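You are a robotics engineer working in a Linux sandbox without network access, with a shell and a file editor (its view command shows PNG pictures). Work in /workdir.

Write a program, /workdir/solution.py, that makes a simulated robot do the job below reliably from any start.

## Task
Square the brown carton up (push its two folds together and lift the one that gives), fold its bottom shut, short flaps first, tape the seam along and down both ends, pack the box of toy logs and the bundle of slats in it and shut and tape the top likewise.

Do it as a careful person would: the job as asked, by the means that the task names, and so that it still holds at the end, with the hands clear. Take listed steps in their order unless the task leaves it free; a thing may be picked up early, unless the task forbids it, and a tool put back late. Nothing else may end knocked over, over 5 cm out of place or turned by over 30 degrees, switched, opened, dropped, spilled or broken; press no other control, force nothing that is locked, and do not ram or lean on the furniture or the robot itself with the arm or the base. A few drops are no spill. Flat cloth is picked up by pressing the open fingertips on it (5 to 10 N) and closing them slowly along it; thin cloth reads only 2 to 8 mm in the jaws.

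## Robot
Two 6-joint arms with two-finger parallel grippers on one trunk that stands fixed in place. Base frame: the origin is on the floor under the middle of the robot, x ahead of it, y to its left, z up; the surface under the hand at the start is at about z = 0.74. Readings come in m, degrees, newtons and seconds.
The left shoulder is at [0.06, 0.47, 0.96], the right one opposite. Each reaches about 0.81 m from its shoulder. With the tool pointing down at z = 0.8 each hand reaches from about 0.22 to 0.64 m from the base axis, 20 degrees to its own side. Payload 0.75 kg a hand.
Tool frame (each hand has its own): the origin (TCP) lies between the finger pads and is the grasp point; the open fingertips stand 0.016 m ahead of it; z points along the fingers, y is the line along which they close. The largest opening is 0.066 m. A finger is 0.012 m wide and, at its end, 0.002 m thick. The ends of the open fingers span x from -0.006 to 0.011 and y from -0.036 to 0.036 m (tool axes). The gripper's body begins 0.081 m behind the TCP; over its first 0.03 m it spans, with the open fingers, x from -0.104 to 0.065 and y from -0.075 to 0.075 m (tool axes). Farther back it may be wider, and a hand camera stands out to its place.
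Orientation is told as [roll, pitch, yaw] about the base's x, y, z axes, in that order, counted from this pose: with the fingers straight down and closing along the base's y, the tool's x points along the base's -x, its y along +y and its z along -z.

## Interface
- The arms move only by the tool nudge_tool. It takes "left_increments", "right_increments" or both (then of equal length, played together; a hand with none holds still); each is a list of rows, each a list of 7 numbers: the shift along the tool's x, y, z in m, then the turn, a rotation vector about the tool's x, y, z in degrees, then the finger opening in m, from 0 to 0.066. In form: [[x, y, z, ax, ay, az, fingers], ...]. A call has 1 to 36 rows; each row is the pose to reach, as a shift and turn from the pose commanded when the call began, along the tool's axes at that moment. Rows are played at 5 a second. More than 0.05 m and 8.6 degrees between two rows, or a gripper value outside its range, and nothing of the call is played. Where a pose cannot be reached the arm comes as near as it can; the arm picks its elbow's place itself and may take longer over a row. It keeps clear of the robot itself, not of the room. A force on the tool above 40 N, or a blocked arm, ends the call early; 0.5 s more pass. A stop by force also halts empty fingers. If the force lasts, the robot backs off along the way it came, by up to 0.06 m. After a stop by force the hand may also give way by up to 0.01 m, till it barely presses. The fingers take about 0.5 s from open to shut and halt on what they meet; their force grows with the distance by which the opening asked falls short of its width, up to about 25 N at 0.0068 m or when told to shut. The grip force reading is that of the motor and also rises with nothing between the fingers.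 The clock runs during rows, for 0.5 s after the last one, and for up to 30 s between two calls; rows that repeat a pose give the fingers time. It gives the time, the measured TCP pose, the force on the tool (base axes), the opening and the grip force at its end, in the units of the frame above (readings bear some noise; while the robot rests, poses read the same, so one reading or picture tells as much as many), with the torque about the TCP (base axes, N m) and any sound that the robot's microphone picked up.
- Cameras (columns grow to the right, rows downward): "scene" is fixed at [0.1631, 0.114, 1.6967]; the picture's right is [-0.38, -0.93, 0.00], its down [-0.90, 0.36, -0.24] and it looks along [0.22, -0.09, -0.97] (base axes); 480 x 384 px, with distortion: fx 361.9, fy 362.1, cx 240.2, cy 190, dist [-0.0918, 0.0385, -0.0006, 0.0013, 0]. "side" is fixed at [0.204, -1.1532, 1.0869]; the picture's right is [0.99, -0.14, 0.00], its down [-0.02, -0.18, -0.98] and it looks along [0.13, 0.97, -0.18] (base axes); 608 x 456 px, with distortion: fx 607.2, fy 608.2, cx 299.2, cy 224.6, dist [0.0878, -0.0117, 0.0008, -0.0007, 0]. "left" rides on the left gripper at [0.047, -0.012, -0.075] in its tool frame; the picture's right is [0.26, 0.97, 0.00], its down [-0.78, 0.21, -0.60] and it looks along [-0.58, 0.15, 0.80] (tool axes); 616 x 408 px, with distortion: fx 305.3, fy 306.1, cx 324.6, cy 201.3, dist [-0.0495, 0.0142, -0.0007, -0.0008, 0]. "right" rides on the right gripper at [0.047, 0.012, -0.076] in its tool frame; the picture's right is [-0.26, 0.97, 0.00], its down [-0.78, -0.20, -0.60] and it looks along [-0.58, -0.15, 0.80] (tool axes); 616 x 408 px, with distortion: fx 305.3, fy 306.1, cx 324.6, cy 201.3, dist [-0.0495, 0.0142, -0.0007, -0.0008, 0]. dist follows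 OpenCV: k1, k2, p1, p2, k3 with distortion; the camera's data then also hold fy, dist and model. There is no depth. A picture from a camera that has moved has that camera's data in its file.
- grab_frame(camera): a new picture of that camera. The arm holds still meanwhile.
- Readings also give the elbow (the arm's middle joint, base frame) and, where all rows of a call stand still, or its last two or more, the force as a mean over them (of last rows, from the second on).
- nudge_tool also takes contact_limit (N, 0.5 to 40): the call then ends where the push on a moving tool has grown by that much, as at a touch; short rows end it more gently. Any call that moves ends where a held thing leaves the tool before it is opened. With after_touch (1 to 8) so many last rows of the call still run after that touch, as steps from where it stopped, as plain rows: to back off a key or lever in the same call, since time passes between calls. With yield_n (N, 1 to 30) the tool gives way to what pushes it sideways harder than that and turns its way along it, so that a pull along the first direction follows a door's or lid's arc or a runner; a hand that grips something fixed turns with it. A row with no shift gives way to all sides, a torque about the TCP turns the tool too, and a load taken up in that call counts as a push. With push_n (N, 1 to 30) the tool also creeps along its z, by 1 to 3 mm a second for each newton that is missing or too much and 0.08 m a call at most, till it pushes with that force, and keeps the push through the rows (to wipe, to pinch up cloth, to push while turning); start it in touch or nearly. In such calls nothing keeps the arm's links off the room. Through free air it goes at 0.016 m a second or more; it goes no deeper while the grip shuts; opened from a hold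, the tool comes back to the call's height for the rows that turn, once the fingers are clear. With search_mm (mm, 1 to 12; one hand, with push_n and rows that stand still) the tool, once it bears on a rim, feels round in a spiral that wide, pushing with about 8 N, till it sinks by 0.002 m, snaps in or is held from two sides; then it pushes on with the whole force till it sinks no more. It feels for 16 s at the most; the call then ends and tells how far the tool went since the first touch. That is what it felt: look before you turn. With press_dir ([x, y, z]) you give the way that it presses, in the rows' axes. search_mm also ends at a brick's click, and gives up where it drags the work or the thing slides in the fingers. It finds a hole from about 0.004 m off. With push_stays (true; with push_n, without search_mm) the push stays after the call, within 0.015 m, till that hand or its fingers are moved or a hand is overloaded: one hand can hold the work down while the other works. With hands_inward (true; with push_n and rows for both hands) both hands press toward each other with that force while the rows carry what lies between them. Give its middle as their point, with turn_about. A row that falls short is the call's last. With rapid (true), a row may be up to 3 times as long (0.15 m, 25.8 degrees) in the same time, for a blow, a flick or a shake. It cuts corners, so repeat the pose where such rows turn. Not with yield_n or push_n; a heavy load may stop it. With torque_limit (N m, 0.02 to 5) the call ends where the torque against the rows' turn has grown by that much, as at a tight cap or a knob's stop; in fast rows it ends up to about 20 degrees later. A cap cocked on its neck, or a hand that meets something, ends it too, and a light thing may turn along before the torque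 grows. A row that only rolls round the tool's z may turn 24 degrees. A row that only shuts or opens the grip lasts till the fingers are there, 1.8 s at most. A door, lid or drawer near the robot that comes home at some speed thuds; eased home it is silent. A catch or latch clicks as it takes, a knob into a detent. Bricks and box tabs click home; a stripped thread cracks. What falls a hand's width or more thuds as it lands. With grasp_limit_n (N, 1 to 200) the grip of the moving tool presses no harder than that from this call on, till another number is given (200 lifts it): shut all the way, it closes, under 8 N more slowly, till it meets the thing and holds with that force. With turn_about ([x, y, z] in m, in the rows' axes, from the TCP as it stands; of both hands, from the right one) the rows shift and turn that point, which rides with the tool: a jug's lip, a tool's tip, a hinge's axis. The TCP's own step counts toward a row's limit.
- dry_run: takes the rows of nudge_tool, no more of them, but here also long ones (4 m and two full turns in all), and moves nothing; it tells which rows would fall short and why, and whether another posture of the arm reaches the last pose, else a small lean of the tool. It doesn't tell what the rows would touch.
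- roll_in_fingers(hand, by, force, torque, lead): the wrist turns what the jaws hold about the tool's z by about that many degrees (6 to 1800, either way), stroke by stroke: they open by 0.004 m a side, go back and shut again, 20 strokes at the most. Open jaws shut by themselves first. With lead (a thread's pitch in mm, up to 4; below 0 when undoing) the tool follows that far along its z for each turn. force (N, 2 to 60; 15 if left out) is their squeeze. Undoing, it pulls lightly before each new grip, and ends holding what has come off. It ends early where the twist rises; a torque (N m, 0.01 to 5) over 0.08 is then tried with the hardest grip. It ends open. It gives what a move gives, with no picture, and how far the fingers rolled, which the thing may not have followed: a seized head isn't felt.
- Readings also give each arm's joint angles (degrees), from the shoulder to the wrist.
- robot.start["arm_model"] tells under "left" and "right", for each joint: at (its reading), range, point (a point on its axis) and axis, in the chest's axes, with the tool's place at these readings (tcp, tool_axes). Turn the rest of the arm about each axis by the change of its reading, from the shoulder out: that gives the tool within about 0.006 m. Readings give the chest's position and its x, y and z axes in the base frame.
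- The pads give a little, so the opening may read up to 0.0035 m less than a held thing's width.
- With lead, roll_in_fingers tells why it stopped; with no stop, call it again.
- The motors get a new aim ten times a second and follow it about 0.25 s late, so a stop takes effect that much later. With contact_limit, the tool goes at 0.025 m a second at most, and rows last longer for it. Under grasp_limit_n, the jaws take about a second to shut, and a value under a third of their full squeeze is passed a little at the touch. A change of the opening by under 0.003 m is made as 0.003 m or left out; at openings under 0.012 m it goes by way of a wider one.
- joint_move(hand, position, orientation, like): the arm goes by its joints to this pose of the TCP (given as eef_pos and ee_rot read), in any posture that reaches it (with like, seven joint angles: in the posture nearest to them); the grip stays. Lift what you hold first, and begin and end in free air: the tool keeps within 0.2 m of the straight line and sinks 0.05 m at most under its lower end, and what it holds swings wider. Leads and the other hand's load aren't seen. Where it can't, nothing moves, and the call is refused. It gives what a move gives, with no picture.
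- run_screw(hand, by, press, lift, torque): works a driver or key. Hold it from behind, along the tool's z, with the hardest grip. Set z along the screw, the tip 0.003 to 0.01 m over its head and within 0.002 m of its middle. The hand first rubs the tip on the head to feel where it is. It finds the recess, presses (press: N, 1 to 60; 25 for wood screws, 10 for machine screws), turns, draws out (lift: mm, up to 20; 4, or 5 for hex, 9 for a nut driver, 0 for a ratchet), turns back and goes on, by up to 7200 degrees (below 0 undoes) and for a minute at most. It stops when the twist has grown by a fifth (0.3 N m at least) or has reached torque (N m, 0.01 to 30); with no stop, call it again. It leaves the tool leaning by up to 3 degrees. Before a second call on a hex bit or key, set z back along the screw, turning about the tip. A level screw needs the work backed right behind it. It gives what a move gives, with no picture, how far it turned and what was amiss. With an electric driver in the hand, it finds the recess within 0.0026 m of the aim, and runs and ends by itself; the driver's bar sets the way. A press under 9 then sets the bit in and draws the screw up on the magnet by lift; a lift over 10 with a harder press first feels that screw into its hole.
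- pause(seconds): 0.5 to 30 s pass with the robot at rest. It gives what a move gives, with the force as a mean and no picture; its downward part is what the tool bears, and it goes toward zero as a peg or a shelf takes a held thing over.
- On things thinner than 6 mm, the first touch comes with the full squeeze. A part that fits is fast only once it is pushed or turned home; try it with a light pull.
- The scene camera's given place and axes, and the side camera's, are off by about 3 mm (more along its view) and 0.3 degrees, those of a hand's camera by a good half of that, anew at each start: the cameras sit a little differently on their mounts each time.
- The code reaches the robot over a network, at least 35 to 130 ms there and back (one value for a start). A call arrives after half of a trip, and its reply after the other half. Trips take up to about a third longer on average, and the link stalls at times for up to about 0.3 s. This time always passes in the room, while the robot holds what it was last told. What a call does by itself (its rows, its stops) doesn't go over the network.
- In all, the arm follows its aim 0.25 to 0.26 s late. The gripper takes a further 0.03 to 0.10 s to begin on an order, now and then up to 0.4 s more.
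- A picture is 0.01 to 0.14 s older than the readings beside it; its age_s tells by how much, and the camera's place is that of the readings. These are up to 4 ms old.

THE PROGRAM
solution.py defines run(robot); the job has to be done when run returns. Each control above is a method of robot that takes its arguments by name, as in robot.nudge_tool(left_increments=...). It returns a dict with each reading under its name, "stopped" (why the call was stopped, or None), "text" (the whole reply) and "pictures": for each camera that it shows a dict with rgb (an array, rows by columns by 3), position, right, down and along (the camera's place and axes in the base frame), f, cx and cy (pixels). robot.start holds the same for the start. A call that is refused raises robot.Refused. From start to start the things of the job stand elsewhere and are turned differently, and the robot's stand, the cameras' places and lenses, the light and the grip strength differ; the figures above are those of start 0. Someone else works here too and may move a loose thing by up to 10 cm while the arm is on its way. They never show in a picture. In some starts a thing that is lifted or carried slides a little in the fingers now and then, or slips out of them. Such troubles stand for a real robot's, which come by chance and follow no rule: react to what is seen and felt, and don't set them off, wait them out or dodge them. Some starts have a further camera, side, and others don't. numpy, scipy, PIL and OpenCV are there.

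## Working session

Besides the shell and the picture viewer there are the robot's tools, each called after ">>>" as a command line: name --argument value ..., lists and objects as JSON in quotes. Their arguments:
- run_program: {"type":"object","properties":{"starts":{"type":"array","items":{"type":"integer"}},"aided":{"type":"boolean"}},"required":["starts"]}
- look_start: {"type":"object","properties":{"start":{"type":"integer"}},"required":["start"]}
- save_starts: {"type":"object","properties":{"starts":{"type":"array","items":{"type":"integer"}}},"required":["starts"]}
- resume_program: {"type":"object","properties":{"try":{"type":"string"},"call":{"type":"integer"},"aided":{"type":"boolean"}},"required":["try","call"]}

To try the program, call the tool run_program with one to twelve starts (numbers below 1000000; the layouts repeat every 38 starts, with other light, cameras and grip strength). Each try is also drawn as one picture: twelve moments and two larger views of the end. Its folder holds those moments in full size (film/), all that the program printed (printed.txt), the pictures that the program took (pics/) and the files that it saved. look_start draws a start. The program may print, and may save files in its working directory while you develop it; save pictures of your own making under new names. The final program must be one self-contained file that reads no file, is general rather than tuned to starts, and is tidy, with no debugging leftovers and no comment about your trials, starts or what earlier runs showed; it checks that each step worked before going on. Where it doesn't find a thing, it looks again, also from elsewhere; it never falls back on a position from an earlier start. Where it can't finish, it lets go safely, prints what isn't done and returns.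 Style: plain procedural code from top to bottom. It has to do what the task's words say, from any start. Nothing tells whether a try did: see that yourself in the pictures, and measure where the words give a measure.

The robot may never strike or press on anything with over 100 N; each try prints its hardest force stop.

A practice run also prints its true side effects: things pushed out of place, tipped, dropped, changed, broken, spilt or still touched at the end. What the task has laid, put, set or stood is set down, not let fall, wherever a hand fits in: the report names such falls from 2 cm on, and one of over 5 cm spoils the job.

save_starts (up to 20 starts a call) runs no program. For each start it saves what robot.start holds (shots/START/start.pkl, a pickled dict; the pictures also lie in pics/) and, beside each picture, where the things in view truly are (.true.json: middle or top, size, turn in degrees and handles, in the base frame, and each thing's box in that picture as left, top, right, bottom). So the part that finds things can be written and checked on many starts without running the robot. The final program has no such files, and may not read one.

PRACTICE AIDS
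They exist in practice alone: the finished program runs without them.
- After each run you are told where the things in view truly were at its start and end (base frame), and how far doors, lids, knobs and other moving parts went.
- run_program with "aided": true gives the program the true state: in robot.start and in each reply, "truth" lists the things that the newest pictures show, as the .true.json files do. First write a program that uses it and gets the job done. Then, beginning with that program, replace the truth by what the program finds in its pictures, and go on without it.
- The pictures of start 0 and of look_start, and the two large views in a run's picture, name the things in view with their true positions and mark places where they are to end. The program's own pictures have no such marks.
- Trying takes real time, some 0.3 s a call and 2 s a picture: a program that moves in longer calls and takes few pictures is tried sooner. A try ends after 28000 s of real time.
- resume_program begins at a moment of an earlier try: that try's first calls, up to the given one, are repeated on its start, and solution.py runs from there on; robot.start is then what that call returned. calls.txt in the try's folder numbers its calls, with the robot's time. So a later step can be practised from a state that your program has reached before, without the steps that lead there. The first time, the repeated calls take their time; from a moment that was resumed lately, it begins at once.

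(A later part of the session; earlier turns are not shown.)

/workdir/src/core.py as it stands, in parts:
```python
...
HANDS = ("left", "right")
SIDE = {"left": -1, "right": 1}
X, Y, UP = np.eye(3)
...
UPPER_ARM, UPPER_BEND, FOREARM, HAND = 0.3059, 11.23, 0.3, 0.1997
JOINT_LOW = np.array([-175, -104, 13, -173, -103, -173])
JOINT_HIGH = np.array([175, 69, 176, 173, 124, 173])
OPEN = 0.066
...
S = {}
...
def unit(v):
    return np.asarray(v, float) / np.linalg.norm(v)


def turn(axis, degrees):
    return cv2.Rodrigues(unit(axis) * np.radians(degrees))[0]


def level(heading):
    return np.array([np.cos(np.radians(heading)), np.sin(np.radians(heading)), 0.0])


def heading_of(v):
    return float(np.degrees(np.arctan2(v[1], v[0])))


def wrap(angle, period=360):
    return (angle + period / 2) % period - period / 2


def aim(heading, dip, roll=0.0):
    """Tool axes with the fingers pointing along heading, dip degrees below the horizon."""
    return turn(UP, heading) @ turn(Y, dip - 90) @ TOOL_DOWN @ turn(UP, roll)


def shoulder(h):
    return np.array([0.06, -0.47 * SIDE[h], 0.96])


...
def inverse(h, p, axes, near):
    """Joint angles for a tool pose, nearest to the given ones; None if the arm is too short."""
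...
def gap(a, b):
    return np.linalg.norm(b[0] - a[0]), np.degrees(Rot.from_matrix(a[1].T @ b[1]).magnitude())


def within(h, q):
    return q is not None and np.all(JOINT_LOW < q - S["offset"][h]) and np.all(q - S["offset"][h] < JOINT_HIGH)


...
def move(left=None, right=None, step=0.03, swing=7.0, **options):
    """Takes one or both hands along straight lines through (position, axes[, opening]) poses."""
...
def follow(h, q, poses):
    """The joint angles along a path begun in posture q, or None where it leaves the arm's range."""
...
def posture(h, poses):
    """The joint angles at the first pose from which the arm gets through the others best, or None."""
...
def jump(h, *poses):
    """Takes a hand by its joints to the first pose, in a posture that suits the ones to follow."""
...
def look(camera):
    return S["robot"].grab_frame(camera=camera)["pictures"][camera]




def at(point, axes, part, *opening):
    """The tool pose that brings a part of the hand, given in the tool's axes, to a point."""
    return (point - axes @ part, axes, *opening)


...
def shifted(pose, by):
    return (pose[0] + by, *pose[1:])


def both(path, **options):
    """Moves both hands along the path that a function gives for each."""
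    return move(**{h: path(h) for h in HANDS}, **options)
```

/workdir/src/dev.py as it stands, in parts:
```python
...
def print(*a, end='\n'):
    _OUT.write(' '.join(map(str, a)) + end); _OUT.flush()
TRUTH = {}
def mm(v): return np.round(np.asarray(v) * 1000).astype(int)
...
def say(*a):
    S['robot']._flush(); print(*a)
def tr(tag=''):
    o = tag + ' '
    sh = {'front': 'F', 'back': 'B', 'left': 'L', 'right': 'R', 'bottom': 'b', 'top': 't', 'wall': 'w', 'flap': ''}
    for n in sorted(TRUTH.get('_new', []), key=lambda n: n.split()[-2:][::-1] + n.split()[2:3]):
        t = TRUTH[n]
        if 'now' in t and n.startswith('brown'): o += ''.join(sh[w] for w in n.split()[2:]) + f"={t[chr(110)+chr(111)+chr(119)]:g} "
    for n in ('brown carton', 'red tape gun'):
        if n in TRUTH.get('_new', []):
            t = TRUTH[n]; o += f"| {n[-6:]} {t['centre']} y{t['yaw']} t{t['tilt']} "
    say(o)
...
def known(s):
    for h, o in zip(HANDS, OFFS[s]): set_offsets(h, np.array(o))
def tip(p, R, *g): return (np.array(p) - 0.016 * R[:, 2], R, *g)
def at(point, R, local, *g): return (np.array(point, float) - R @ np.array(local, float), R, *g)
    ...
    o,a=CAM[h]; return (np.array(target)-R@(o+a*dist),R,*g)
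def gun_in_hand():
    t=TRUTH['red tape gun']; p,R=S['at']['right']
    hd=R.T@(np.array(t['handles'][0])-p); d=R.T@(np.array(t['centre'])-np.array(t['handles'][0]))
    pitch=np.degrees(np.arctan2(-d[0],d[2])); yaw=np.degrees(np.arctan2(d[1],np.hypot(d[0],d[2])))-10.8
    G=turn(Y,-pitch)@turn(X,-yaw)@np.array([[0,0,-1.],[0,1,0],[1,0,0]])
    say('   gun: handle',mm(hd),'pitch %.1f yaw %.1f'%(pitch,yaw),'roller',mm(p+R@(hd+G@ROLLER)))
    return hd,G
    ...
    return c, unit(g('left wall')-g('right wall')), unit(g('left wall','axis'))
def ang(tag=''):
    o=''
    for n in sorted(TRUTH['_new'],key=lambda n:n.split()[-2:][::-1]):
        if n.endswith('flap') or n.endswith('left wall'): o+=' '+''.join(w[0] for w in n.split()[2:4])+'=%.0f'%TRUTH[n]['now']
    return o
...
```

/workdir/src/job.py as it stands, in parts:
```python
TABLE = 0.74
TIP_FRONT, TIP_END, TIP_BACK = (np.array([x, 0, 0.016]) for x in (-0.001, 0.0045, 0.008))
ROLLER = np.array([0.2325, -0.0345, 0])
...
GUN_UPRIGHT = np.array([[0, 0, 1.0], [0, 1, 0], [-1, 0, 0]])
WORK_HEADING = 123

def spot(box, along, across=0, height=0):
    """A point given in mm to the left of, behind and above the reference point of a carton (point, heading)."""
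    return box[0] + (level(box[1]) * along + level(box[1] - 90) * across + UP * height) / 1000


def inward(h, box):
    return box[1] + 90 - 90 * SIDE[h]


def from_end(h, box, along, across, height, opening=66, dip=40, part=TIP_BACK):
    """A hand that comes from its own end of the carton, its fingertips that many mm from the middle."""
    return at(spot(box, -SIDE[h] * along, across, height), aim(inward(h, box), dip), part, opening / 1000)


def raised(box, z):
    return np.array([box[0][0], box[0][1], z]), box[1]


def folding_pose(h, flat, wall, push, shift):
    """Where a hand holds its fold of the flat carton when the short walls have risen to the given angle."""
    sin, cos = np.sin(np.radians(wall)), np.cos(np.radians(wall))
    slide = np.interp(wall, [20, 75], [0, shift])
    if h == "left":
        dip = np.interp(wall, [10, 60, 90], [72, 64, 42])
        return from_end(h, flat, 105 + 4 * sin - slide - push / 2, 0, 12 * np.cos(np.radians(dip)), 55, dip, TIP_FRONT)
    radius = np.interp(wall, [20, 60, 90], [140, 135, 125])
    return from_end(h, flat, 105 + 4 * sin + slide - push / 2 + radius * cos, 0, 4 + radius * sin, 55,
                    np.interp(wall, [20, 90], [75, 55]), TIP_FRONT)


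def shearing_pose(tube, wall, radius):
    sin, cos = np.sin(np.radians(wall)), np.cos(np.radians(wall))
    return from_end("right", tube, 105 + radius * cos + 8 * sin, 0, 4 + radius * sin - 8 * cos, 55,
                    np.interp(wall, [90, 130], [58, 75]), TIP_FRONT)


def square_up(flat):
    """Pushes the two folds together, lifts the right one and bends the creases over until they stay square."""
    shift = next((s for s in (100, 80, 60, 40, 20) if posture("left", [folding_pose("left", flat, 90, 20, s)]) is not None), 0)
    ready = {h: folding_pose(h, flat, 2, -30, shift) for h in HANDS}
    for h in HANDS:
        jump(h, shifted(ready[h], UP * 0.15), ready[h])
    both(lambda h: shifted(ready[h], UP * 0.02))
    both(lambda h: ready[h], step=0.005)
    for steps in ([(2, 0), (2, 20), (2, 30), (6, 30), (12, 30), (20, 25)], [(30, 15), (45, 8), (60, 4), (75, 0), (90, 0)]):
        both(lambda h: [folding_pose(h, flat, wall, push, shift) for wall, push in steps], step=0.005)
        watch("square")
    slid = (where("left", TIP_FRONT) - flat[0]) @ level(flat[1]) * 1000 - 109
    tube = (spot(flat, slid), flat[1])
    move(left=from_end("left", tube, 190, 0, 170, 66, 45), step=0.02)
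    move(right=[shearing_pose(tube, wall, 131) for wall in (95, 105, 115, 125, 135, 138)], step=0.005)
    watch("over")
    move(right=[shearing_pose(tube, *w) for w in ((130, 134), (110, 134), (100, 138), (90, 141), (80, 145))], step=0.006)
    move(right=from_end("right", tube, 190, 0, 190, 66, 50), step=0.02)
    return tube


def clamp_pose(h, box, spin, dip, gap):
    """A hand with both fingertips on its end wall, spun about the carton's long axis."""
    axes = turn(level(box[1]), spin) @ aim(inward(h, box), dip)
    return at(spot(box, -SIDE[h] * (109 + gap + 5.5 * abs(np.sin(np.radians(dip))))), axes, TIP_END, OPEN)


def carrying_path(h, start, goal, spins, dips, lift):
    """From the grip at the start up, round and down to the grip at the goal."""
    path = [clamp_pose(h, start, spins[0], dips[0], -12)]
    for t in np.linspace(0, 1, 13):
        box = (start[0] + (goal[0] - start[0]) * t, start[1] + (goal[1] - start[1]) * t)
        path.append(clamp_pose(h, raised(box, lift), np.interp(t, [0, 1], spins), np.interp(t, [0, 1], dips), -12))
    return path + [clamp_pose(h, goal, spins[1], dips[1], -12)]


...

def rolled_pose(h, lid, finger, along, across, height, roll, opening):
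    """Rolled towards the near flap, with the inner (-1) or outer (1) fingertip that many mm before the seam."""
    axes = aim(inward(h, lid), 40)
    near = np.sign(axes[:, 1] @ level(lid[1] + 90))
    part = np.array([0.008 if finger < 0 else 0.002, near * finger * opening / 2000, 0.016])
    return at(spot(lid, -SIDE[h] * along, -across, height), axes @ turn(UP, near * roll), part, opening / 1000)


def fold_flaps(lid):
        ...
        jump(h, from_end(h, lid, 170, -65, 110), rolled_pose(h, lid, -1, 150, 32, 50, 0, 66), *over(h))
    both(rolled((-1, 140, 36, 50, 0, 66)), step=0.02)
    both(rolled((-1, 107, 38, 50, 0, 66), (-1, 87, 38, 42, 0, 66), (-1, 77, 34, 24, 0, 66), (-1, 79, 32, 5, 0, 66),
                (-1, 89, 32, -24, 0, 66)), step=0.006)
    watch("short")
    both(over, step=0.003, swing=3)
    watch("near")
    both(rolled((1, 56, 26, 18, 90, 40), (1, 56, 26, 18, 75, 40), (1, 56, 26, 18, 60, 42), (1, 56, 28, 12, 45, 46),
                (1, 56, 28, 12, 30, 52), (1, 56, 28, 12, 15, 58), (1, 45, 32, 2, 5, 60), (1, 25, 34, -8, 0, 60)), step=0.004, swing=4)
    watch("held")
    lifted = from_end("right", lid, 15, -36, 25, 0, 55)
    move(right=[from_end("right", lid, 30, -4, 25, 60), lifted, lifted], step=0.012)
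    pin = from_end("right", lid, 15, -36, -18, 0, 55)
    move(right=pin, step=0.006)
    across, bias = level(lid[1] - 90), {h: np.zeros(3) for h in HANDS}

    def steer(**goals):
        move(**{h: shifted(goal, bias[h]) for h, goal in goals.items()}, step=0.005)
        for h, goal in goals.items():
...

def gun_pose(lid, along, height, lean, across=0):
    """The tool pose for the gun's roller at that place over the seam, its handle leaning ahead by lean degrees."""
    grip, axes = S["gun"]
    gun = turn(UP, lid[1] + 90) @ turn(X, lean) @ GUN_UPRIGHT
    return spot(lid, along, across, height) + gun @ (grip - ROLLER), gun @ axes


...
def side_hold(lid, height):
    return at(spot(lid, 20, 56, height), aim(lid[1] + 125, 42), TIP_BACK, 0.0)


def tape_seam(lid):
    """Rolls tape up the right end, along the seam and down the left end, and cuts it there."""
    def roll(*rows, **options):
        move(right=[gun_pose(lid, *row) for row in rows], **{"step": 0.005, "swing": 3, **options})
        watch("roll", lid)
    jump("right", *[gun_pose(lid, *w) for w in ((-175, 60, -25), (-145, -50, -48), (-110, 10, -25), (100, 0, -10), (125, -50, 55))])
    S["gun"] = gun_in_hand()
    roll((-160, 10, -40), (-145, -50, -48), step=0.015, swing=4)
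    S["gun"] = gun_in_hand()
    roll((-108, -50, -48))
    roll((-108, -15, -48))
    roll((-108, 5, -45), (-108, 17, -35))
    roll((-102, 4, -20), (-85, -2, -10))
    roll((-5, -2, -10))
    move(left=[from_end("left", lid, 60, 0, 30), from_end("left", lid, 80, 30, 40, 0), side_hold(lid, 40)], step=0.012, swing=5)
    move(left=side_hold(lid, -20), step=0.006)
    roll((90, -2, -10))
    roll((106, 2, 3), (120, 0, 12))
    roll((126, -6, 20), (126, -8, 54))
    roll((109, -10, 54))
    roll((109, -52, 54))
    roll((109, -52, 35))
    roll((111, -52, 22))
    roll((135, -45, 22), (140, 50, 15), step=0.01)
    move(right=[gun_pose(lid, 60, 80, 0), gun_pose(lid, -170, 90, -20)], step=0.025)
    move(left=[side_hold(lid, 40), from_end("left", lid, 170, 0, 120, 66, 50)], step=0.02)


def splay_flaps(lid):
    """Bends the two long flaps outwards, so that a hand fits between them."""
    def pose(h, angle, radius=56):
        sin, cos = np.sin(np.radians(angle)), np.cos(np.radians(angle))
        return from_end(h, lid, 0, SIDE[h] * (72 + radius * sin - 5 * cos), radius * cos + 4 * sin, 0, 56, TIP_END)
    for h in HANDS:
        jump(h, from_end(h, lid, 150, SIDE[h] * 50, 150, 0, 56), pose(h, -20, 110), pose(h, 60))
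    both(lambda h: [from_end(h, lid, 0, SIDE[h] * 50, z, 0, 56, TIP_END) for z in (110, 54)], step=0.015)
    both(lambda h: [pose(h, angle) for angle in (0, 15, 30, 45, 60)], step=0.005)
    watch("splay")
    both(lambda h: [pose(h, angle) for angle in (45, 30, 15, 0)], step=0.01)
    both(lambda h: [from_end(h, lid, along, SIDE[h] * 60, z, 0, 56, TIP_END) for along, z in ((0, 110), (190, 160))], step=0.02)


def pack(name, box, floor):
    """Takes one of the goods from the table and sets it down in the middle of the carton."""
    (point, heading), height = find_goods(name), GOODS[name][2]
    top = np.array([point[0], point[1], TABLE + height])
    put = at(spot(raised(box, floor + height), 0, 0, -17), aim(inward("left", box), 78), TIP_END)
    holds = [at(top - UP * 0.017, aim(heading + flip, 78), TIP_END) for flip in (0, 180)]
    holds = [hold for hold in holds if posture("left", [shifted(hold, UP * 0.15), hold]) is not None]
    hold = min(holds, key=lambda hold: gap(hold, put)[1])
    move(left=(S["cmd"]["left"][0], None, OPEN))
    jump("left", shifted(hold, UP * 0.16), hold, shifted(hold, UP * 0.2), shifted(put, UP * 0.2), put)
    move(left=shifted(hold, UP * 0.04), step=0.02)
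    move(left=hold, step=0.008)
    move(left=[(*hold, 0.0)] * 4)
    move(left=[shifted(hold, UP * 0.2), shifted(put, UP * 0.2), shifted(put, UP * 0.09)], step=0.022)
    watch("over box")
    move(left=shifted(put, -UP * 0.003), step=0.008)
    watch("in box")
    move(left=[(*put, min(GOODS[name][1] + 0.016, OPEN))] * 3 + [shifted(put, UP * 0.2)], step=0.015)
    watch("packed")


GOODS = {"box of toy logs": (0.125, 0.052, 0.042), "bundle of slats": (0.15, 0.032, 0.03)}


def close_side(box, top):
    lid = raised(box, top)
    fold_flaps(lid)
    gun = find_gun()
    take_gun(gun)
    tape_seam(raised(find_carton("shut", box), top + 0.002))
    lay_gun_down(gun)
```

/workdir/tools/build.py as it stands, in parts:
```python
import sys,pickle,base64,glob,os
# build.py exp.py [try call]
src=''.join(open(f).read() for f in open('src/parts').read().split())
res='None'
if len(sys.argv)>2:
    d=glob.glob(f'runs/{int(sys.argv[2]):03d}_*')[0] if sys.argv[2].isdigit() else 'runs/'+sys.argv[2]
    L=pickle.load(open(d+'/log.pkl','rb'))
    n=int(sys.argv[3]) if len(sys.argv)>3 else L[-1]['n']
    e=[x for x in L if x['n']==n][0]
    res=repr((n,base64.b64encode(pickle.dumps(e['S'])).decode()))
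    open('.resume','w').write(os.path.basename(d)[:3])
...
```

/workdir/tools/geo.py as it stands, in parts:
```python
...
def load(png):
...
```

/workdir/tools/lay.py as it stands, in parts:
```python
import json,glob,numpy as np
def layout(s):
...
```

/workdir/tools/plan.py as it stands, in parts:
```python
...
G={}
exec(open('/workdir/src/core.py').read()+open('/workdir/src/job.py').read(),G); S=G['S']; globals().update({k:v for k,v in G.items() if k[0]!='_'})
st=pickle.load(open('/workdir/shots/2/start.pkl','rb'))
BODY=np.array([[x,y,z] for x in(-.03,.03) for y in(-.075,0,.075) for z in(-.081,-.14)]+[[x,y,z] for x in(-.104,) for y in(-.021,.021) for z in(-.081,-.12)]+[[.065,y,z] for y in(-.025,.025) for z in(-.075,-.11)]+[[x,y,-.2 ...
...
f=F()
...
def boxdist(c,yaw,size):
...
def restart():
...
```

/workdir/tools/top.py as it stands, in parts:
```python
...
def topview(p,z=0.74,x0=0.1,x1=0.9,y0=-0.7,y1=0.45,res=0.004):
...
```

```bash
cd /workdir; cat > tools/srch.py <<'E'
import sys; sys.argv=sys.argv[:1]
sys.path.insert(0,'/workdir/tools')
from plan import *
restart()
def score(h,poses):
    best=None
    q=inverse(h,*poses[0][:2],np.zeros(6))
    if q is None: return None
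    for start in (q,wrap(q*[1,1,1,1,-1,1]+[0,0,0,180,0,180])):
        way=follow(h,start,poses) if within(h,start) else None
        if way is None: continue
        span=max(np.linalg.norm(p[0]-HAND*p[1][:,2]-shoulder(h)) for p in poses)
        m=np.minimum(way-JOINT_LOW,JOINT_HIGH-way).min(0)
        sc=min((0.606-span)*700,m[3],m[4]*1.5,m[5],np.abs(way[:,4]).min())
        if best is None or sc>best[0]: best=(round(sc),round(span*1000),m[3:].round(),round(np.abs(way[:,4]).min()),np.sign(way[0,4]))
    return best
def low(p): 
    pts=p[0]+BODY@p[1].T; return round(pts[:,2].min()*1000)
def path(h,a,b,spin,by,d0,d1,lift,bump):
    P=[clamp_pose(h,a,spin,d0,25),clamp_pose(h,a,spin,d0,-12)]
    for t in np.linspace(0,1,9):
        P.append(clamp_pose(h,raised((a[0]+(b[0]-a[0])*t,a[1]+(b[1]-a[1])*t+bump*np.sin(np.pi*t)),lift),spin+by*t,d0+(d1-d0)*t,-12))
    return P+[clamp_pose(h,b,spin+by,d1,-12),clamp_pose(h,b,spin+by,d1,25)]
if __name__=='__main__':
  places=[(np.array([x,-0.11,0.82]),128) for x in (0.35,0.405)]
  for by in (180,-180):
    for bump in (0,-20):
      for h in HANDS:
        R=[]
        for spin in range(-180,180,30):
          for d0 in (25,40):
            for d1 in (-25,-40):
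              s=1 if abs(spin)<=90 else -1
              Ps=[path(h,p,p,spin,by,s*d0,s*d1,0.89,bump) for p in places]
              lo=min(low(Ps[0][0]),low(Ps[0][-1]))
              if lo<770: continue
              sc=[score(h,P) for P in Ps]
              if None in sc: continue
              R.append((min(sc,key=lambda x:x[0]),spin,s*d0,s*d1,low(Ps[0][0]),low(Ps[0][-1])))
        R.sort(key=lambda r:-r[0][0])
        for r in R[:3]: print(by,bump,h,r)
E
time python3 tools/srch.py
```

```text
180 0 left ((35, 462, array([86., 29., 55.]), 35, np.float64(-1.0)), -60, 40, -40, 776, 773)
180 0 left ((35, 432, array([77., 33., 75.]), 35, np.float64(-1.0)), -30, 25, -40, 793, 792)
180 0 left ((28, 414, array([110.,  30.,  68.]), 28, np.float64(-1.0)), -120, -40, 40, 773, 776)
180 0 right ((13, 574, array([95.,  9., 44.]), 84, np.float64(1.0)), 0, 25, -40, 804, 799)
180 0 right ((13, 554, array([85., 12., 13.]), 70, np.float64(1.0)), 120, -40, 40, 773, 776)
180 0 right ((1, 519, array([92., 15.,  1.]), 65, np.float64(1.0)), -30, 40, -40, 818, 792)
180 -20 left ((34, 432, array([77., 34., 75.]), 34, np.float64(-1.0)), -30, 25, -40, 793, 792)
180 -20 left ((33, 379, array([121.,  26.,  73.]), 33, np.float64(-1.0)), -120, -40, 40, 773, 776)
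180 -20 left ((29, 462, array([86., 30., 55.]), 29, np.float64(-1.0)), -60, 40, -40, 776, 773)
180 -20 right ((32, 559, array([84., 21., 44.]), 75, np.float64(1.0)), 0, 25, -40, 804, 799)
180 -20 right ((30, 546, array([87., 20., 48.]), 78, np.float64(1.0)), 0, 40, -40, 832, 799)
180 -20 right ((13, 460, array([77., 27., 13.]), 70, np.float64(1.0)), 120, -40, 40, 773, 776)
-180 0 left ((35, 462, array([86., 29., 55.]), 35, np.float64(-1.0)), 120, -40, 40, 773, 776)
-180 0 left ((35, 432, array([77., 33., 75.]), 35, np.float64(-1.0)), 150, -40, 25, 792, 793)
-180 0 left ((28, 414, array([110.,  30.,  68.]), 28, np.float64(-1.0)), 60, 40, -40, 776, 773)
-180 0 right ((13, 574, array([95.,  9., 44.]), 84, np.float64(1.0)), -180, -40, 25, 799, 804)
-180 0 right ((13, 554, array([85., 12., 13.]), 70, np.float64(1.0)), -60, 40, -40, 776, 773)
-180 0 right ((1, 519, array([92., 15.,  1.]), 65, np.float64(1.0)), 150, -40, 40, 792, 818)
-180 -20 left ((34, 432, array([77., 34., 75.]), 34, np.float64(-1.0)), 150, -40, 25, 792, 793)
-180 -20 left ((33, 379, array([121.,  26.,  73.]), 33, np.float64(-1.0)), 60, 40, -40, 776, 773)
-180 -20 left ((29, 462, array([86., 30., 55.]), 29, np.float64(-1.0)), 120, -40, 40, 773, 776)
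-180 -20 right ((32, 559, array([84., 21., 44.]), 75, np.float64(1.0)), -180, -40, 25, 799, 804)
-180 -20 right ((30, 546, array([87., 20., 48.]), 78, np.float64(1.0)), -180, -40, 40, 799, 832)
-180 -20 right ((13, 460, array([77., 27., 13.]), 70, np.float64(1.0)), -60, 40, -40, 776, 773)
real	0m2.133s
user	0m2.206s
sys	0m0.056s
```

```bash
cd /workdir; cat > tools/srch2.py <<'E'
from srch import *
extra={11:(0.37,-0.09,88),14:(0.437,-0.06,90),25:(0.45,-0.06,60),29:(0.40,0.02,115),32:(0.487,-0.06,90),37:(0.387,-0.09,90)}
flats={}
for s in range(38):
    T=layout(s)
    if 'brown carton' in T: t=T['brown carton']; flats[s]=(np.array([*t['centre'][:2],0.74]),t['yaw']+180)
    else: flats[s]=(np.array([*extra[s][:2],0.74]),extra[s][2])
tubes={}
for s,fl in flats.items():
    o=[]
    for sh in (100,80,60,40,20,0):
        sc=score('left',[folding_pose('left',fl,w,0,sh) for w in (2,30,60,75,90)])
        if sc and sc[0]>8: break
    scr=score('right',[folding_pose('right',fl,w,0,sh) for w in (2,30,60,75,90)]+[shearing_pose((spot(fl,-sh+15),fl[1]),138,131)])
    tubes[s]=(spot(fl,-sh+15),fl[1])
    if sh<100 or scr is None or scr[0]<15: print(s,sh,sc,scr)
for h in HANDS:
    R=[]
    for spin in (-60,-45,-30,0,30,45,60):
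        for d0 in (30,40):
            for d1 in (-40,-30,-15,15,30):
                res=[]
                for s in (6,7,10,15,17,18,19,20,25,33,36):
                    x=0.405 if flats[s][0][0]>0.44 else 0.35
                    P=path(h,raised(tubes[s],0.829),(spot((np.array([x,-0.11,0.856]),128),0,15),128),spin,90,d0,d1,0.92,0)
                    lo=(low(P[0]),low(P[-1]))
                    if lo[0]<785 or lo[1]<775: break
                    sc=score(h,P); res.append((sc or (-99,),s))
                else: R.append((min(res),sum(r[0][0]<8 for r in res),spin,d0,d1,lo))
    R.sort(key=lambda r:(r[1],-r[0][0][0]))
    for r in R[:7]: print(h,r)
pl=[(np.array([x,-0.11,0.82]),128) for x in (0.35,0.405)]
for spin in (0,-10,-20):
  for d1 in (-35,-45): print(spin,d1,[score('left',path('left',p,p,spin,180,25,d1,0.89,-20)) for p in pl])
E
cd tools; time python3 srch2.py | sed 's/np.float64//g; s/array//g'
```

```text
4 40 (12, 589, ([118.,  56.,  74.]), 58, (1.0)) (28, 493, ([125.,  72.,  83.]), 28, (1.0))
7 40 (11, 591, ([116.,  57.,  78.]), 52, (1.0)) (30, 469, ([125.,  73.,  75.]), 30, (1.0))
15 0 (2, 388, ([ 2., 70., 10.]), 6, (-1.0)) (40, 549, ([135.,  56.,  70.]), 56, (1.0))
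17 0 (4, 449, ([167.,  80., 167.]), 4, (1.0)) (56, 492, ([135.,  53.,  59.]), 56, (1.0))
18 100 (15, 585, ([120.,  57.,  72.]), 65, (1.0)) (14, 422, ([118.,  83.,  92.]), 14, (1.0))
21 80 (11, 590, ([11., 37., 67.]), 59, (-1.0)) (16, 399, ([117.,  84.,  78.]), 16, (1.0))
25 0 None (14, 520, ([133.,  70., 116.]), 14, (1.0))
33 60 (11, 590, ([119.,  56.,  75.]), 60, (1.0)) (18, 427, ([118.,  81.,  81.]), 18, (1.0))
left (((13, 465, ([142.,  45., 118.]), 13, (-1.0)), 19), 0, -45, 30, 15, (795, 803))
left (((10, 473, ([116.,  50.,  63.]), 10, (-1.0)), 19), 0, -60, 40, 15, (785, 813))
left (((9, 474, ([112.,  40., 104.]), 9, (-1.0)), 19), 0, -30, 30, 15, (811, 791))
left (((9, 474, ([89., 50., 80.]), 9, (-1.0)), 19), 0, -30, 30, 30, (811, 804))
left (((6, 465, ([107.,  61.,  91.]), 6, (-1.0)), 19), 1, -45, 30, 30, (795, 822))
left (((1, 479, ([89., 45., 52.]), 1, (-1.0)), 19), 1, -45, 40, 15, (806, 803))
left (((-99,), 25), 1, 0, 30, -40, (822, 781))
right (((24, 541, ([87., 16., 75.]), 70, (1.0)), 19), 0, 30, 30, -40, (811, 809))
right (((22, 545, ([91., 15., 75.]), 80, (1.0)), 19), 0, 30, 30, -30, (811, 800))
right (((18, 558, ([88., 12., 79.]), 70, (1.0)), 19), 0, 30, 40, -40, (827, 809))
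right (((18, 562, ([91., 12., 92.]), 69, (1.0)), 19), 0, 45, 30, -40, (795, 826))
right (((17, 400, ([48., 30., 17.]), 26, (1.0)), 18), 0, 0, 40, -40, (841, 781))
right (((17, 436, ([48., 29., 17.]), 26, (1.0)), 18), 0, 0, 40, -30, (841, 781))
right (((17, 489, ([48., 24., 17.]), 26, (1.0)), 18), 0, 0, 40, -15, (841, 781))
0 -35 [(17, 382, ([107.,  35.,  17.]), 18, (-1.0)), (11, 402, ([115.,  39.,  11.]), 12, (-1.0))]
0 -45 [(13, 408, ([48., 34., 48.]), 13, (-1.0)), (8, 429, ([31., 38., 49.]), 8, (-1.0))]
-10 -35 [(25, 389, ([95., 34., 36.]), 25, (-1.0)), (19, 407, ([98., 38., 34.]), 19, (-1.0))]
-10 -45 [(22, 416, ([56., 32., 67.]), 22, (-1.0)), (18, 434, ([49., 37., 70.]), 18, (-1.0))]
-20 -35 [(32, 397, ([90., 33., 52.]), 32, (-1.0)), (26, 412, ([93., 37., 51.]), 26, (-1.0))]
-20 -45 [(32, 425, ([60., 30., 78.]), 32, (-1.0)), (27, 440, ([58., 34., 79.]), 27, (-1.0))]
real	0m4.546s
user	0m4.717s
sys	0m0.028s
```

```bash
cd /workdir; python3 - <<'E'
s=open('src/job.py').read()
def rep(a,b,n=1):
    global s
    assert a in s,a
    s=s.replace(a,b) if n==0 else s.replace(a,b,n)
rep("opening=66, dip=40, part=TIP_BACK","opening=66, dip=FLAP_DIP, part=TIP_BACK")
rep("WORK_HEADING = 123","WORK_HEADING = 128\nFLAP_DIP = 54")
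rep('''        return from_end(h, flat, 105 + 4 * sin - slide - push / 2, 0, 12 * np.cos(np.radians(dip)), 55, dip, TIP_FRONT)
''','''        rise = np.interp(wall, [60, 90], [0, 26])
        return from_end(h, flat, 105 + 4 * sin - slide - push / 2 - rise * cos / sin, 0,
                        12 * np.cos(np.radians(dip)) + rise, 55, dip, TIP_FRONT)
''')
rep('''    shift = next((s for s in (100, 80, 60, 40, 20) if posture("left", [folding_pose("left", flat, 90, 20, s)]) is not None), 0)
''','''    shift = 45
''')
a=s.index("def carrying_path"); b=s.index("def rolled_pose")
s=s[:a]+'''def carrying_path(h, start, goal, spins, dips, lift, swerve):
    """From the grip at the start up, round and down to the grip at the goal."""
    path = [clamp_pose(h, start, spins[0], dips[0], -12)]
    for t in np.linspace(0, 1, 13):
        box = (start[0] + (goal[0] - start[0]) * t, start[1] + (goal[1] - start[1]) * t + swerve * np.sin(np.pi * t))
        path.append(clamp_pose(h, raised(box, lift), np.interp(t, [0, 1], spins), np.interp(t, [0, 1], dips), -12))
    return path + [clamp_pose(h, goal, spins[1], dips[1], -12)]


def carry(start, goal, spins, dips, lift, swerve):
    """Clamps the carton between its end walls, turns it about its long axis and sets it down."""
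    ready = {h: clamp_pose(h, start, spins[h][0], dips[h][0], 25) for h in HANDS}
    path = {h: carrying_path(h, start, goal, spins[h], dips[h], lift, swerve) for h in HANDS}
    for h in HANDS:
        jump(h, shifted(ready[h], UP * 0.16), ready[h], *path[h])
    both(lambda h: ready[h], step=0.02)
    both(lambda h: path[h][0], step=0.005)
    watch("clamped")
    both(lambda h: path[h][1:8], step=0.012, swing=5)
    watch("half")
    both(lambda h: path[h][8:-1], step=0.012, swing=5)
    watch("turned")
    both(lambda h: path[h][-1], step=0.006)
    both(lambda h: clamp_pose(h, goal, spins[h][1], dips[h][1], 25), step=0.008)
    both(lambda h: shifted(clamp_pose(h, goal, spins[h][1], dips[h][1], 40), UP * 0.2), step=0.025)


def stand_up(tube, place):
    carry(raised(tube, TABLE + 0.089), (spot(place, 0, 15, 114), place[1]), {"left": (-45, 45), "right": (30, 120)},
          {"left": (32, 15), "right": (32, -38)}, TABLE + 0.18, -5)


def turn_over(box, place):
    carry(raised(box, TABLE + 0.091), raised(place, TABLE + 0.069), {"left": (-12, 168), "right": (0, 180)},
          {"left": (25, -40), "right": (25, -45)}, TABLE + 0.15, -20)


'''+s[b:]
rep("axes = aim(inward(h, lid), 40)","axes = aim(inward(h, lid), FLAP_DIP)")
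rep("(1, 45, 32, 2, 5, 60), (1, 25, 34, -8, 0, 60)","(1, 50, 32, 2, 5, 60), (1, 42, 34, -8, 0, 60)")
a=s.index('    lifted = from_end("right"'); b=s.index("def gun_pose")
s=s[:a]+'''    lifted = from_end("right", lid, 30, -36, 25, 0, 42)
    move(right=[from_end("right", lid, 42, -4, 25, 60), lifted, lifted], step=0.012)
    pin = from_end("right", lid, 30, -36, -18, 0, 42)
    move(right=pin, step=0.006)
    across, bias = level(lid[1] - 90), {h: np.zeros(3) for h in HANDS}

    def steer(**goals):
        move(**{h: shifted(goal, bias[h]) for h, goal in goals.items()}, step=0.005)
        for h, goal in goals.items():
            bias[h] += 0.8 * across * (across @ (goal[0] - S["at"][h][0]))
    steer(right=pin)
    move(left=[from_end("left", lid, *w) for w in ((45, -4, 30), (50, -4, 70), (50, 0, 100), (40, 80, 100), (15, 80, 55))], step=0.014)
    watch("behind")
    for angle, radius, along in ((-15, 60, 15), (0, 60, 15), (8, 60, 15), (16, 60, 15), (25, 60, 15), (35, 59, 15),
                                 (47, 57, 22), (60, 52, 35), (75, 45, 45)):
        sin, cos = np.sin(np.radians(angle)), np.cos(np.radians(angle))
        steer(left=from_end("left", lid, along, 39 - radius * sin + 2 * cos, radius * cos - 8 * max(sin, 0)), right=pin)
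    for h in HANDS:
        bias[h] *= 0.3
    steer(left=from_end("left", lid, 58, 0, -24), right=pin)
    move(right=[from_end("right", lid, 35, -36, 30, 0, 42), from_end("right", lid, 170, -30, 130, 66)], step=0.016)
    watch("shut")


'''+s[b:]
rep("aim(lid[1] + 125, 42)","aim(lid[1] + 132, 50)")
rep("spot(lid, 20, 56, height)","spot(lid, 35, 56, height)")
rep("(126, -6, 20), (126, -8, 54)","(124, -6, 20), (122, -8, 50)")
rep(", 54))",", 50))",0)
rep("(125, -50, 55)","(120, -50, 50)")
rep('''put = at(spot(raised(box, floor + height), 0, 0, -17), aim(inward("left", box), 78), TIP_END)''','''put = at(spot(raised(box, floor + height), 8, 0, -17), aim(inward("left", box), 75), TIP_END)''')
rep('''holds = [at(top - UP * 0.017, aim(heading + flip, 78), TIP_END) for flip in (0, 180)]''','''holds = [at(top - UP * 0.017 - level(heading + flip) * 0.008, aim(heading + flip, 75), TIP_END) for flip in (0, 180)]''')
open('src/job.py','w').write(s)
E
python3 tools/plan.py 0.35 -0.11 128 0.53; python3 tools/plan.py 0.405 -0.11 128 0.62
```

```text
square    t 33 | l span496 room[24 97 67 56] q5min36 z787 SLATS17 | r span518 room[ 31 127  64  74] q5min38 z820 jump r [ -34  -17   47   16  -35 -132] 
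stand     t 23 | l span388 room[ 33 106  41 126] q5min24 z797 deck17 | r span461 room[27 79 34 73] q5min70 z805 ROLL7 jump l [   9  -10   15 -127  -81  104] 
flaps     t 52 | l span541 room[ 35 146  73  49] q5min31 z918 deck88 | r span523 room[ 43 124  22  49] q5min71 z903 jump r [   6   -2  -12  -42   16 -120] 
take      t 14 | r span511 room[46 25 20 21] q5min12 z765 fast r 22 
tape      t 65 | l span535 room[ 31 132  68 100] q5min32 z915 deck216 | r span602 room[ 14 106  24 119] q5min42 z929 deck142 jump r [-22  26 -28  71   7 107] 
lay       t 11 | r span263 room[39 19 77 57] q5min19 z734 
turn      t 28 | l span404 room[32 47 33 50] q5min25 z784 deck-46 | r span532 room[20 80 21 38] q5min68 z801 ROLL3 jump l [   5    5   16  100  -70 -109] jump r [-14  52 -70 122  85 -18] 
splay     t 17 | l span580 room[ 15 150  68 131] q5min46 z903 deck73 | r span588 room[ 17 137  16  68] q5min74 z903 jump l [  -1    9  -17 -146   80  -21] jump r [   7    7  -14   -8   -3 -173] 
logs      t  1 | l span434 room[ 63 150  78 131] q5min46 z1032 deck202  FAIL the left hand can't reach [0.438 0.238 0.942] and go on from there
slats     t  1 | l span434 room[ 63 150  78 131] q5min46 z1032 deck202  FAIL the left hand can't reach [0.534 0.18  0.93 ] and go on from there
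flaps     t 52 | l span523 room[ 30 137  85  39] q5min21 z846 deck16 | r span493 room[ 36 121  33  40] q5min62 z831 
take      t 14 | r span485 room[46 25 20 21] q5min12 z765 fast r 22 
tape      t 65 | l span519 room[ 24 126  76  91] q5min22 z843 deck144 | r span584 room[ 16 101  31 108] q5min28 z857 deck70 
lay       t 11 | r span263 room[39 19 77 57] q5min19 z734 
square    t 33 | l span496 room[24 97 67 56] q5min36 z787 SLATS17 | r span518 room[ 31 127  64  74] q5min38 z820 jump r [ -34  -17   47   16  -35 -132] 
stand     t 23 | l span401 room[ 32 102  45 115] q5min23 z797 | r span497 room[25 80 33 73] q5min71 z805 ROLL7 jump l [   9  -10   15 -127  -81  104] 
flaps     t 52 | l span566 room[ 28 153  70  61] q5min32 z918 deck161 | r span571 room[ 34 126  14  52] q5min77 z903 jump r [   6    0  -13  -41   20 -123] 
take      t 14 | r span554 room[40 25 16 21] q5min12 z765 fast r 22 
tape      t 65 | l span571 room[ 22 134  59 102] q5min34 z915 deck297 | r span602 room[ 14 108  28 125] q5min44 z929 deck142 jump r [-22  37 -43  70   9 111] 
lay       t 11 | r span263 room[39 19 77 57] q5min19 z734 
turn      t 28 | l span421 room[30 41 37 49] q5min20 z784 deck27 | r span582 room[ 9 82 13 45] q5min71 z801 ROLL10 jump r [-15  65 -93 125  91 -10] 
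splay     t  2 jump l [   0   10  -18 -147   74  -21]  FAIL the right hand can't reach [ 0.538 -0.199  0.998] and go on from there
logs      t  1 | l span473 room[ 54 158  79 147] q5min45 z1024 deck218  FAIL the left hand can't reach [0.438 0.238 0.942] and go on from there
slats     t  1 | l span473 room[ 54 158  79 147] q5min45 z1024 deck218  FAIL the left hand can't reach [0.534 0.18  0.93 ] and go on from there
flaps     t 52 | l span548 room[ 25 146  83  54] q5min23 z846 deck89 | r span543 room[ 28 124  26  45] q5min68 z831 jump r [  -1  -15   34  -11  -18 -195] 
take      t 14 | r span529 room[40 25 20 21] q5min12 z765 fast r 22 
tape      t 65 | l span556 room[ 17 130  68  94] q5min24 z843 deck225 | r span584 room[ 16 105  36 116] q5min30 z857 deck70 
lay       t 11 | r span263 room[39 19 77 57] q5min19 z734 
```

```bash
cd /workdir; cat > tools/front.py <<'E'
import pickle,numpy as np,cv2,json
from top import topview
out={}
for s in range(38):
    p=pickle.load(open(f'/workdir/shots/{s}/start.pkl','rb'))['pictures']['scene']
    a=topview(p,res=0.002).astype(float); b=(a[...,0]-a[...,2])/(a.sum(2)+30)
    xs=np.arange(0.9,0.1,-0.002); ys=np.arange(0.45,-0.7,-0.002)
    sel=(xs<0.55)&(xs>0.33); ref=np.percentile(b[sel][:,(ys<0.2)&(ys>-0.55)],85)
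    L=a.sum(2); m=(b>ref-0.06)&(L>0.6*np.percentile(L[sel][b[sel]>ref-0.02],50))
    prof=m[:,(ys<0.2)&(ys>-0.55)].mean(1); k=np.argmax((prof[:-6]-prof[6:])*(xs[:-6]<0.36))
    py=m[(xs<0.6)&(xs>0.32)].mean(0); j=np.argmax((py[6:]-py[:-6])*(ys[:-6]>0.15))
    out[s]=(round(xs[k+3],3),round(ys[j+3],3))
print(out); json.dump(out,open('/workdir/tools/front.json','w'))
E
cd tools; python3 front.py | sed 's/np.float64//g'
```

```text
{0: ((0.2), (0.276)), 1: ((0.244), (0.19)), 2: ((0.25), (0.27)), 3: ((0.248), (0.228)), 4: ((0.248), (0.216)), 5: ((0.242), (0.228)), 6: ((0.22), (0.27)), 7: ((0.242), (0.16)), 8: ((0.254), (0.22)), 9: ((0.25), (0.268)), 10: ((0.296), (0.216)), 11: ((0.244), (0.226)), 12: ((0.252), (0.218)), 13: ((0.25), (0.22)), 14: ((0.254), (0.222)), 15: ((0.244), (0.27)), 16: ((0.252), (0.228)), 17: ((0.246), (0.228)), 18: ((0.24), (0.222)), 19: ((0.252), (0.168)), 20: ((0.3), (0.272)), 21: ((0.244), (0.218)), 22: ((0.246), (0.22)), 23: ((0.246), (0.282)), 24: ((0.244), (0.164)), 25: ((0.246), (0.146)), 26: ((0.258), (0.228)), 27: ((0.242), (0.218)), 28: ((0.244), (0.218)), 29: ((0.248), (0.326)), 30: ((0.258), (0.318)), 31: ((0.254), (0.218)), 32: ((0.35), (0.22)), 33: ((0.244), (0.226)), 34: ((0.25), (0.222)), 35: ((0.25), (0.174)), 36: ((0.246), (0.32)), 37: ((0.252), (0.222))}
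```

```bash
cd /workdir; cat > tools/srch3.py <<'E'
from srch import *
D=np.array([[x,y,z] for x in(-.03,.03) for y in(-.075,-.04,0,.04,.075) for z in(-.081,-.14)]+[[x,y,z] for x in(-.104,-.07) for y in(-.021,.021) for z in(-.081,-.12)]+[[.065,y,z] for y in(-.025,.025) for z in(-.075,-.11)]+[[0,y,z] for y in(-.04,.04) for z in (0.016,-.03)])
for s in range(38):
    T=layout(s); xf=0.3 if s in(10,20,32) else 0.2 if s in(0,6) else 0.25
    c=np.array([max(0.345,xf+0.105),-0.095 if xf>0.28 else -0.12,0.82]); cart=boxdist(c,128,(0.218,0.2,0.16)); o=f'{s:2d}'
    for n in GOODS:
        t=T[n]; best=[]
        for dip in (75,65,55,45):
          for flip in (0,180):
            hd=t['yaw']+flip; p=at(np.array([*t['centre'][:2],0.74+t['size'][2]-0.017])-level(hd)*0.008,aim(hd,dip),TIP_END)
            sc=score('left',[shifted(p,UP*0.08),p])
            if sc and sc[1]<598: best.append((round(cart(p[0]+D@p[1].T).min()*1000),dip,round(wrap(hd)),sc[1],sc[0]))
          if best: break
        o+=f' | {n[-5:]} {max(best) if best else None}'
    print(o)
E
cd tools; python3 srch3.py | sed 's/np.float64//g; s/array//g'
```

```text
 0 |  logs (74, 75, -106, 387, 37) | slats (166, 75, -6, 521, 45)
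 1 |  logs (49, 75, -25, 413, 30) | slats (99, 75, -3, 557, 34)
 2 |  logs (136, 75, -178, 510, 19) | slats (128, 75, 0, 519, 46)
 3 |  logs (28, 75, -74, 392, 28) | slats (150, 75, 20, 575, 22)
 4 |  logs (36, 75, -147, 519, 55) | slats (171, 55, -2, 578, 19)
 5 |  logs (37, 75, -72, 383, 26) | slats (94, 75, 168, 573, 15)
 6 |  logs (65, 75, -152, 433, 48) | slats (192, 75, 24, 547, 42)
 7 |  logs (33, 75, -68, 397, 27) | slats (124, 75, -79, 556, 35)
 8 |  logs (188, 75, 2, 588, 13) | slats (81, 55, -79, 590, 11)
 9 |  logs (112, 75, -180, 475, 19) | slats (89, 75, -177, 532, 27)
10 |  logs (50, 75, -151, 496, 49) | slats (110, 75, 6, 585, 15)
11 |  logs (44, 75, -13, 412, 33) | slats (94, 75, -60, 527, 46)
12 |  logs (52, 75, -67, 365, 23) | slats (165, 75, 18, 590, 11)
13 |  logs (18, 75, 162, 543, 16) | slats (142, 75, 24, 597, 7)
14 |  logs (31, 75, -24, 422, 32) | slats (134, 75, -13, 547, 41)
15 |  logs (74, 75, -7, 382, 29) | slats (176, 75, -4, 526, 46)
16 |  logs (30, 75, -116, 453, 47) | slats (141, 75, -4, 537, 48)
17 |  logs (49, 75, -33, 395, 27) | slats (88, 75, -29, 493, 38)
18 |  logs (69, 75, -19, 389, 28) | slats (114, 75, -150, 585, 14)
19 |  logs (35, 75, -105, 422, 39) | slats (51, 75, -25, 501, 40)
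20 |  logs (51, 75, -170, 519, 32) | slats (136, 75, 0, 505, 42)
21 |  logs (36, 75, -74, 385, 27) | slats (64, 75, -7, 530, 48)
22 |  logs (35, 75, -157, 509, 51) | slats (131, 75, -1, 557, 34)
23 |  logs (87, 75, 15, 371, 35) | slats (140, 75, -165, 570, 25)
24 |  logs (50, 75, 1, 406, 37) | slats (98, 75, 0, 549, 40)
25 |  logs (19, 75, 14, 441, 44) | slats (118, 75, -163, 593, 9)
26 |  logs (37, 75, -119, 456, 49) | slats (140, 75, -42, 544, 44)
27 |  logs (44, 75, 163, 548, 14) | slats (141, 75, 17, 581, 17)
28 |  logs (31, 75, -175, 533, 35) | slats None
29 |  logs (160, 75, -80, 449, 42) | slats (157, 65, -83, 577, 20)
30 |  logs (117, 75, -84, 333, 27) | slats (155, 75, -57, 469, 37)
31 |  logs (22, 75, -180, 509, 31) | slats (100, 75, 6, 521, 48)
32 |  logs (17, 75, -71, 432, 33) | slats (66, 75, -20, 569, 26)
33 |  logs (42, 75, 157, 595, 8) | slats None
34 |  logs (50, 75, 7, 405, 37) | slats (96, 75, -145, 581, 18)
35 |  logs (75, 75, -59, 431, 32) | slats None
36 |  logs (132, 75, -43, 354, 21) | slats (196, 75, -27, 482, 37)
37 |  logs (22, 75, -74, 436, 34) | slats (74, 75, 33, 567, 28)
```

```bash
cd /workdir; python3 - <<'E'
s=open('src/job.py').read()
def rep(a,b,n=1):
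    global s
    assert a in s,a
    s=s.replace(a,b) if n==0 else s.replace(a,b,n)
rep("SIDE[h] * (72 + radius","-SIDE[h] * (72 + radius")
rep("SIDE[h] * 50","-SIDE[h] * 50",0); rep("SIDE[h] * 60","-SIDE[h] * 60",0)
a=s.index("def pack("); b=s.index("GOODS = ")
s=s[:a]+'''def pack(name, box, floor):
    """Takes one of the goods from the table and sets it down in the middle of the carton."""
    (point, heading), (_, width, height) = find_goods(name), GOODS[name]
    top = np.array([point[0], point[1], TABLE + height])
    way_in = [from_end("left", raised(box, TABLE), along, 0, z, 0, dip, TIP_END) for along, z, dip in
              ((110, 250, 55), (8, 225, 56), (8, 150, 65), (8, 105, 73), (8, (floor - TABLE + height) * 1000 - 17, 75))]
    holds = [at(top - UP * 0.017 - level(heading + flip) * 0.008, aim(heading + flip, 75), TIP_END) for flip in (0, 180)]
    holds = [hold for hold in holds if posture("left", [shifted(hold, UP * 0.08), hold]) is not None]
    hold = min(holds, key=lambda hold: gap(hold, way_in[-1])[1])
    lifted = (hold[0] + UP * 0.12 - 0.05 * unit(hold[0] - shoulder("left")), hold[1])
    move(left=(S["cmd"]["left"][0], None, OPEN))
    jump("left", lifted, hold, lifted, *way_in)
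    move(left=shifted(hold, UP * 0.05), step=0.02)
    move(left=hold, step=0.008)
    move(left=[(*hold, 0.0)] * 4)
    move(left=[shifted(hold, UP * 0.05), lifted, *way_in[:2]], step=0.02, swing=6)
    watch("over box")
    move(left=way_in[2:4], step=0.012, swing=3)
    watch("entering")
    move(left=shifted(way_in[-1], -UP * 0.003), step=0.006)
    watch("in box")
    loose = min(width + 0.016, OPEN)
    move(left=[(*way_in[-1][:2], loose)] * 3 + [(*pose[:2], loose) for pose in way_in[-2::-1]], step=0.016, swing=4)
    watch("packed")


'''+s[b:]
open('src/job.py','w').write(s)
E
cat > src/dev2.py <<'E'
def watch(tag,lid=None):
    if not WATCH: return
    look(WATCH); 
    if lid is None: tr(f"  pic {S['robot']._n} {tag}")
    else:
        t=TRUTH['red tape gun']; hp=np.array(t['handles'][0]); R=S['at']['right'][1]@S['gun'][1].T
        d=R.T@(np.array(t['centre'])-hp); pry=heading_of(d)-10.8; piv=np.degrees(np.arctan2(d[2],d[0]))
        G=R@turn(UP,pry)@turn(Y,-piv); c,yaw=lid; f=lambda p:mm([(p-c)@level(yaw),(p-c)@level(yaw-90),(p-c)[2]])
        lean=np.degrees(np.arctan2(-G[:,0]@level(yaw),-G[2,0]))
        tr(f"  pic {S['robot']._n} roller {f(hp+G@ROLLER)} read {f(S['at']['right'][0]+R@(ROLLER-S['gun'][0]))} lean {lean:.0f} pry {pry:.0f} piv {piv:.0f}")
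WATCH='scene'
def tr(tag=''):
    if not TRUTH: return
    o=tag+ang()
    for k,v in ((' lt=-0',''),(' rt=-0',''),(' lt=0',''),(' rt=0',''),(' ft=0',''),(' bt=0',''),(' ft=-0',''),(' bt=-0',''),(' lb=90',''),(' rb=90',''),(' fb=90',''),(' bb=90','')): o=o.replace(k,v)
    c=carton()
    if c: o+=f" | C{mm(c[0])} y{c[1]:.0f}"
    say(o)
def carton():
    N=TRUTH.get('_new',[]); g=lambda n,k='centre':np.array(TRUTH[n][k],float)
    if 'brown carton' in N and 'brown carton back wall' in N:
        c=(g('brown carton')+g('brown carton back wall'))/2
        ax=[g(n,'axis') for n in N if n.endswith('flap') and ('front' in n or 'back' in n)]
        if ax: return c,heading_of(ax[0])%180
    if 'brown carton left wall' in N and 'brown carton right wall' in N:
        a,b=g('brown carton left wall'),g('brown carton right wall'); return (a+b)/2,heading_of(a-b)%180
def find_carton(state,box):
    look('scene'); tr('  find '+state); c=carton()
    return (np.array([c[0][0],c[0][1],TABLE]),c[1]) if c else box
def find_flat():
    look('scene'); t=TRUTH['brown carton']; return np.array([*t['centre'][:2],TABLE]),t['yaw']+180
def find_goods(name):
    look('scene'); t=TRUTH[name]; return np.array(t['centre']),t['yaw']
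def find_gun():
    look('scene'); t=TRUTH['red tape gun']; return np.array(t['handles'][0]),t['yaw']
def gun_in_hand():
    look('scene'); t=TRUTH['red tape gun']; p,Rt=S['at']['right']; R=Rt@S['gun'][1].T; hp=np.array(t['handles'][0])
    d=R.T@(np.array(t['centre'])-hp); pry=heading_of(d)-10.8; piv=np.degrees(np.arctan2(d[2],d[0]))
    if 'red tape gun' not in TRUTH['_new'] or abs(pry)>30: say('  gun unseen'); return S['gun']
    G=R@turn(UP,pry)@turn(Y,-piv); say('  gun pry %.1f piv %.1f'%(pry,piv),mm(G.T@(p-hp))); return G.T@(p-hp),G.T@Rt
def start():
    S.setdefault('load',{h:None for h in HANDS})
E
python3 - <<'E'
s=open('/workdir/src/dev.py').read()
s=s[:s.index('def tip(p, R')]+s[s.index('CAM={'):s.index('def gun_in_hand')]+s[s.index('def ang('):s.index("def tr(tag=''):\n    if not TRUTH")]
open('/workdir/src/dev_old.py','w').write(open('/workdir/src/dev.py').read())
open('/workdir/src/dev.py','w').write(s+open('/workdir/src/dev2.py').read())
E
rm src/dev2.py; echo src/core.py src/job.py > src/parts
cat > exp/f1.py <<'E'
def experiment():
    known(2)
    place=(np.array([0.375,-0.105,TABLE]),WORK_HEADING)
    tube=square_up(find_flat())
    stand_up(find_carton('tube',tube),place)
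    close_side(find_carton('up',place),0.902)
E
python3 tools/build.py exp/f1.py;  python3 tools/plan.py 0.375 -0.105 128 0.62
```

```text
square    t 33 | l span496 room[24 97 67 56] q5min36 z787 SLATS17 | r span518 room[ 31 127  64  74] q5min38 z820 jump r [ -34  -17   47   16  -35 -132] 
stand     t 23 | l span392 room[ 33 104  42 123] q5min23 z797 deck67 | r span469 room[27 79 34 73] q5min71 z805 ROLL7 jump l [   9  -10   15 -127  -81  104] 
flaps     t 52 | l span547 room[ 33 149  73  54] q5min31 z918 deck114 | r span546 room[ 39 125  19  51] q5min73 z903 jump r [   6   -1  -13  -41   18 -121] 
take      t 14 | r span530 room[46 25 20 21] q5min12 z765 fast r 22 
tape      t 38 | l span547 room[ 28 133  64 100] q5min32 z915 | r span519 room[ 37 107  50 122] q5min43 z929 deck339 jump r [-21  31 -34  71   7 109]  FAIL the right hand can't reach [0.23  0.099 1.047] None
lay       t 11 | r span263 room[39 19 77 57] q5min19 z734 jump r [ -49  -39   64   -8  -37 -162] 
turn      t 28 | l span406 room[31 45 34 48] q5min22 z784 deck-21 | r span556 room[15 80 18 41] q5min69 z801 ROLL3 jump r [-14  58 -80 123  87 -15] 
splay     t 17 | l span557 room[ 26 166  74 161] q5min37 z903 deck275 | r span511 room[ 47 133  26  55] q5min59 z903 jump l [ -14    5  -11 -136   72  -41] jump r [   3  -14   22  -10  -12 -184] 
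logs      t 26 | l span597 room[  2 156  52 122] q5min32 z837 deck273 
slats     t 25 | l span599 room[  4 161  52 131] q5min44 z825 deck273 
flaps     t 52 | l span529 room[ 29 140  85  46] q5min21 z846 deck42 | r span517 room[ 33 122  30  43] q5min65 z831 
take      t 14 | r span505 room[45 25 20 21] q5min12 z765 fast r 22 
tape      t 65 | l span532 room[ 22 127  73  91] q5min22 z843 deck171 | r span588 room[ 15 103  32 111] q5min29 z857 deck70 
lay       t 11 | r span263 room[39 19 77 57] q5min19 z734 
```

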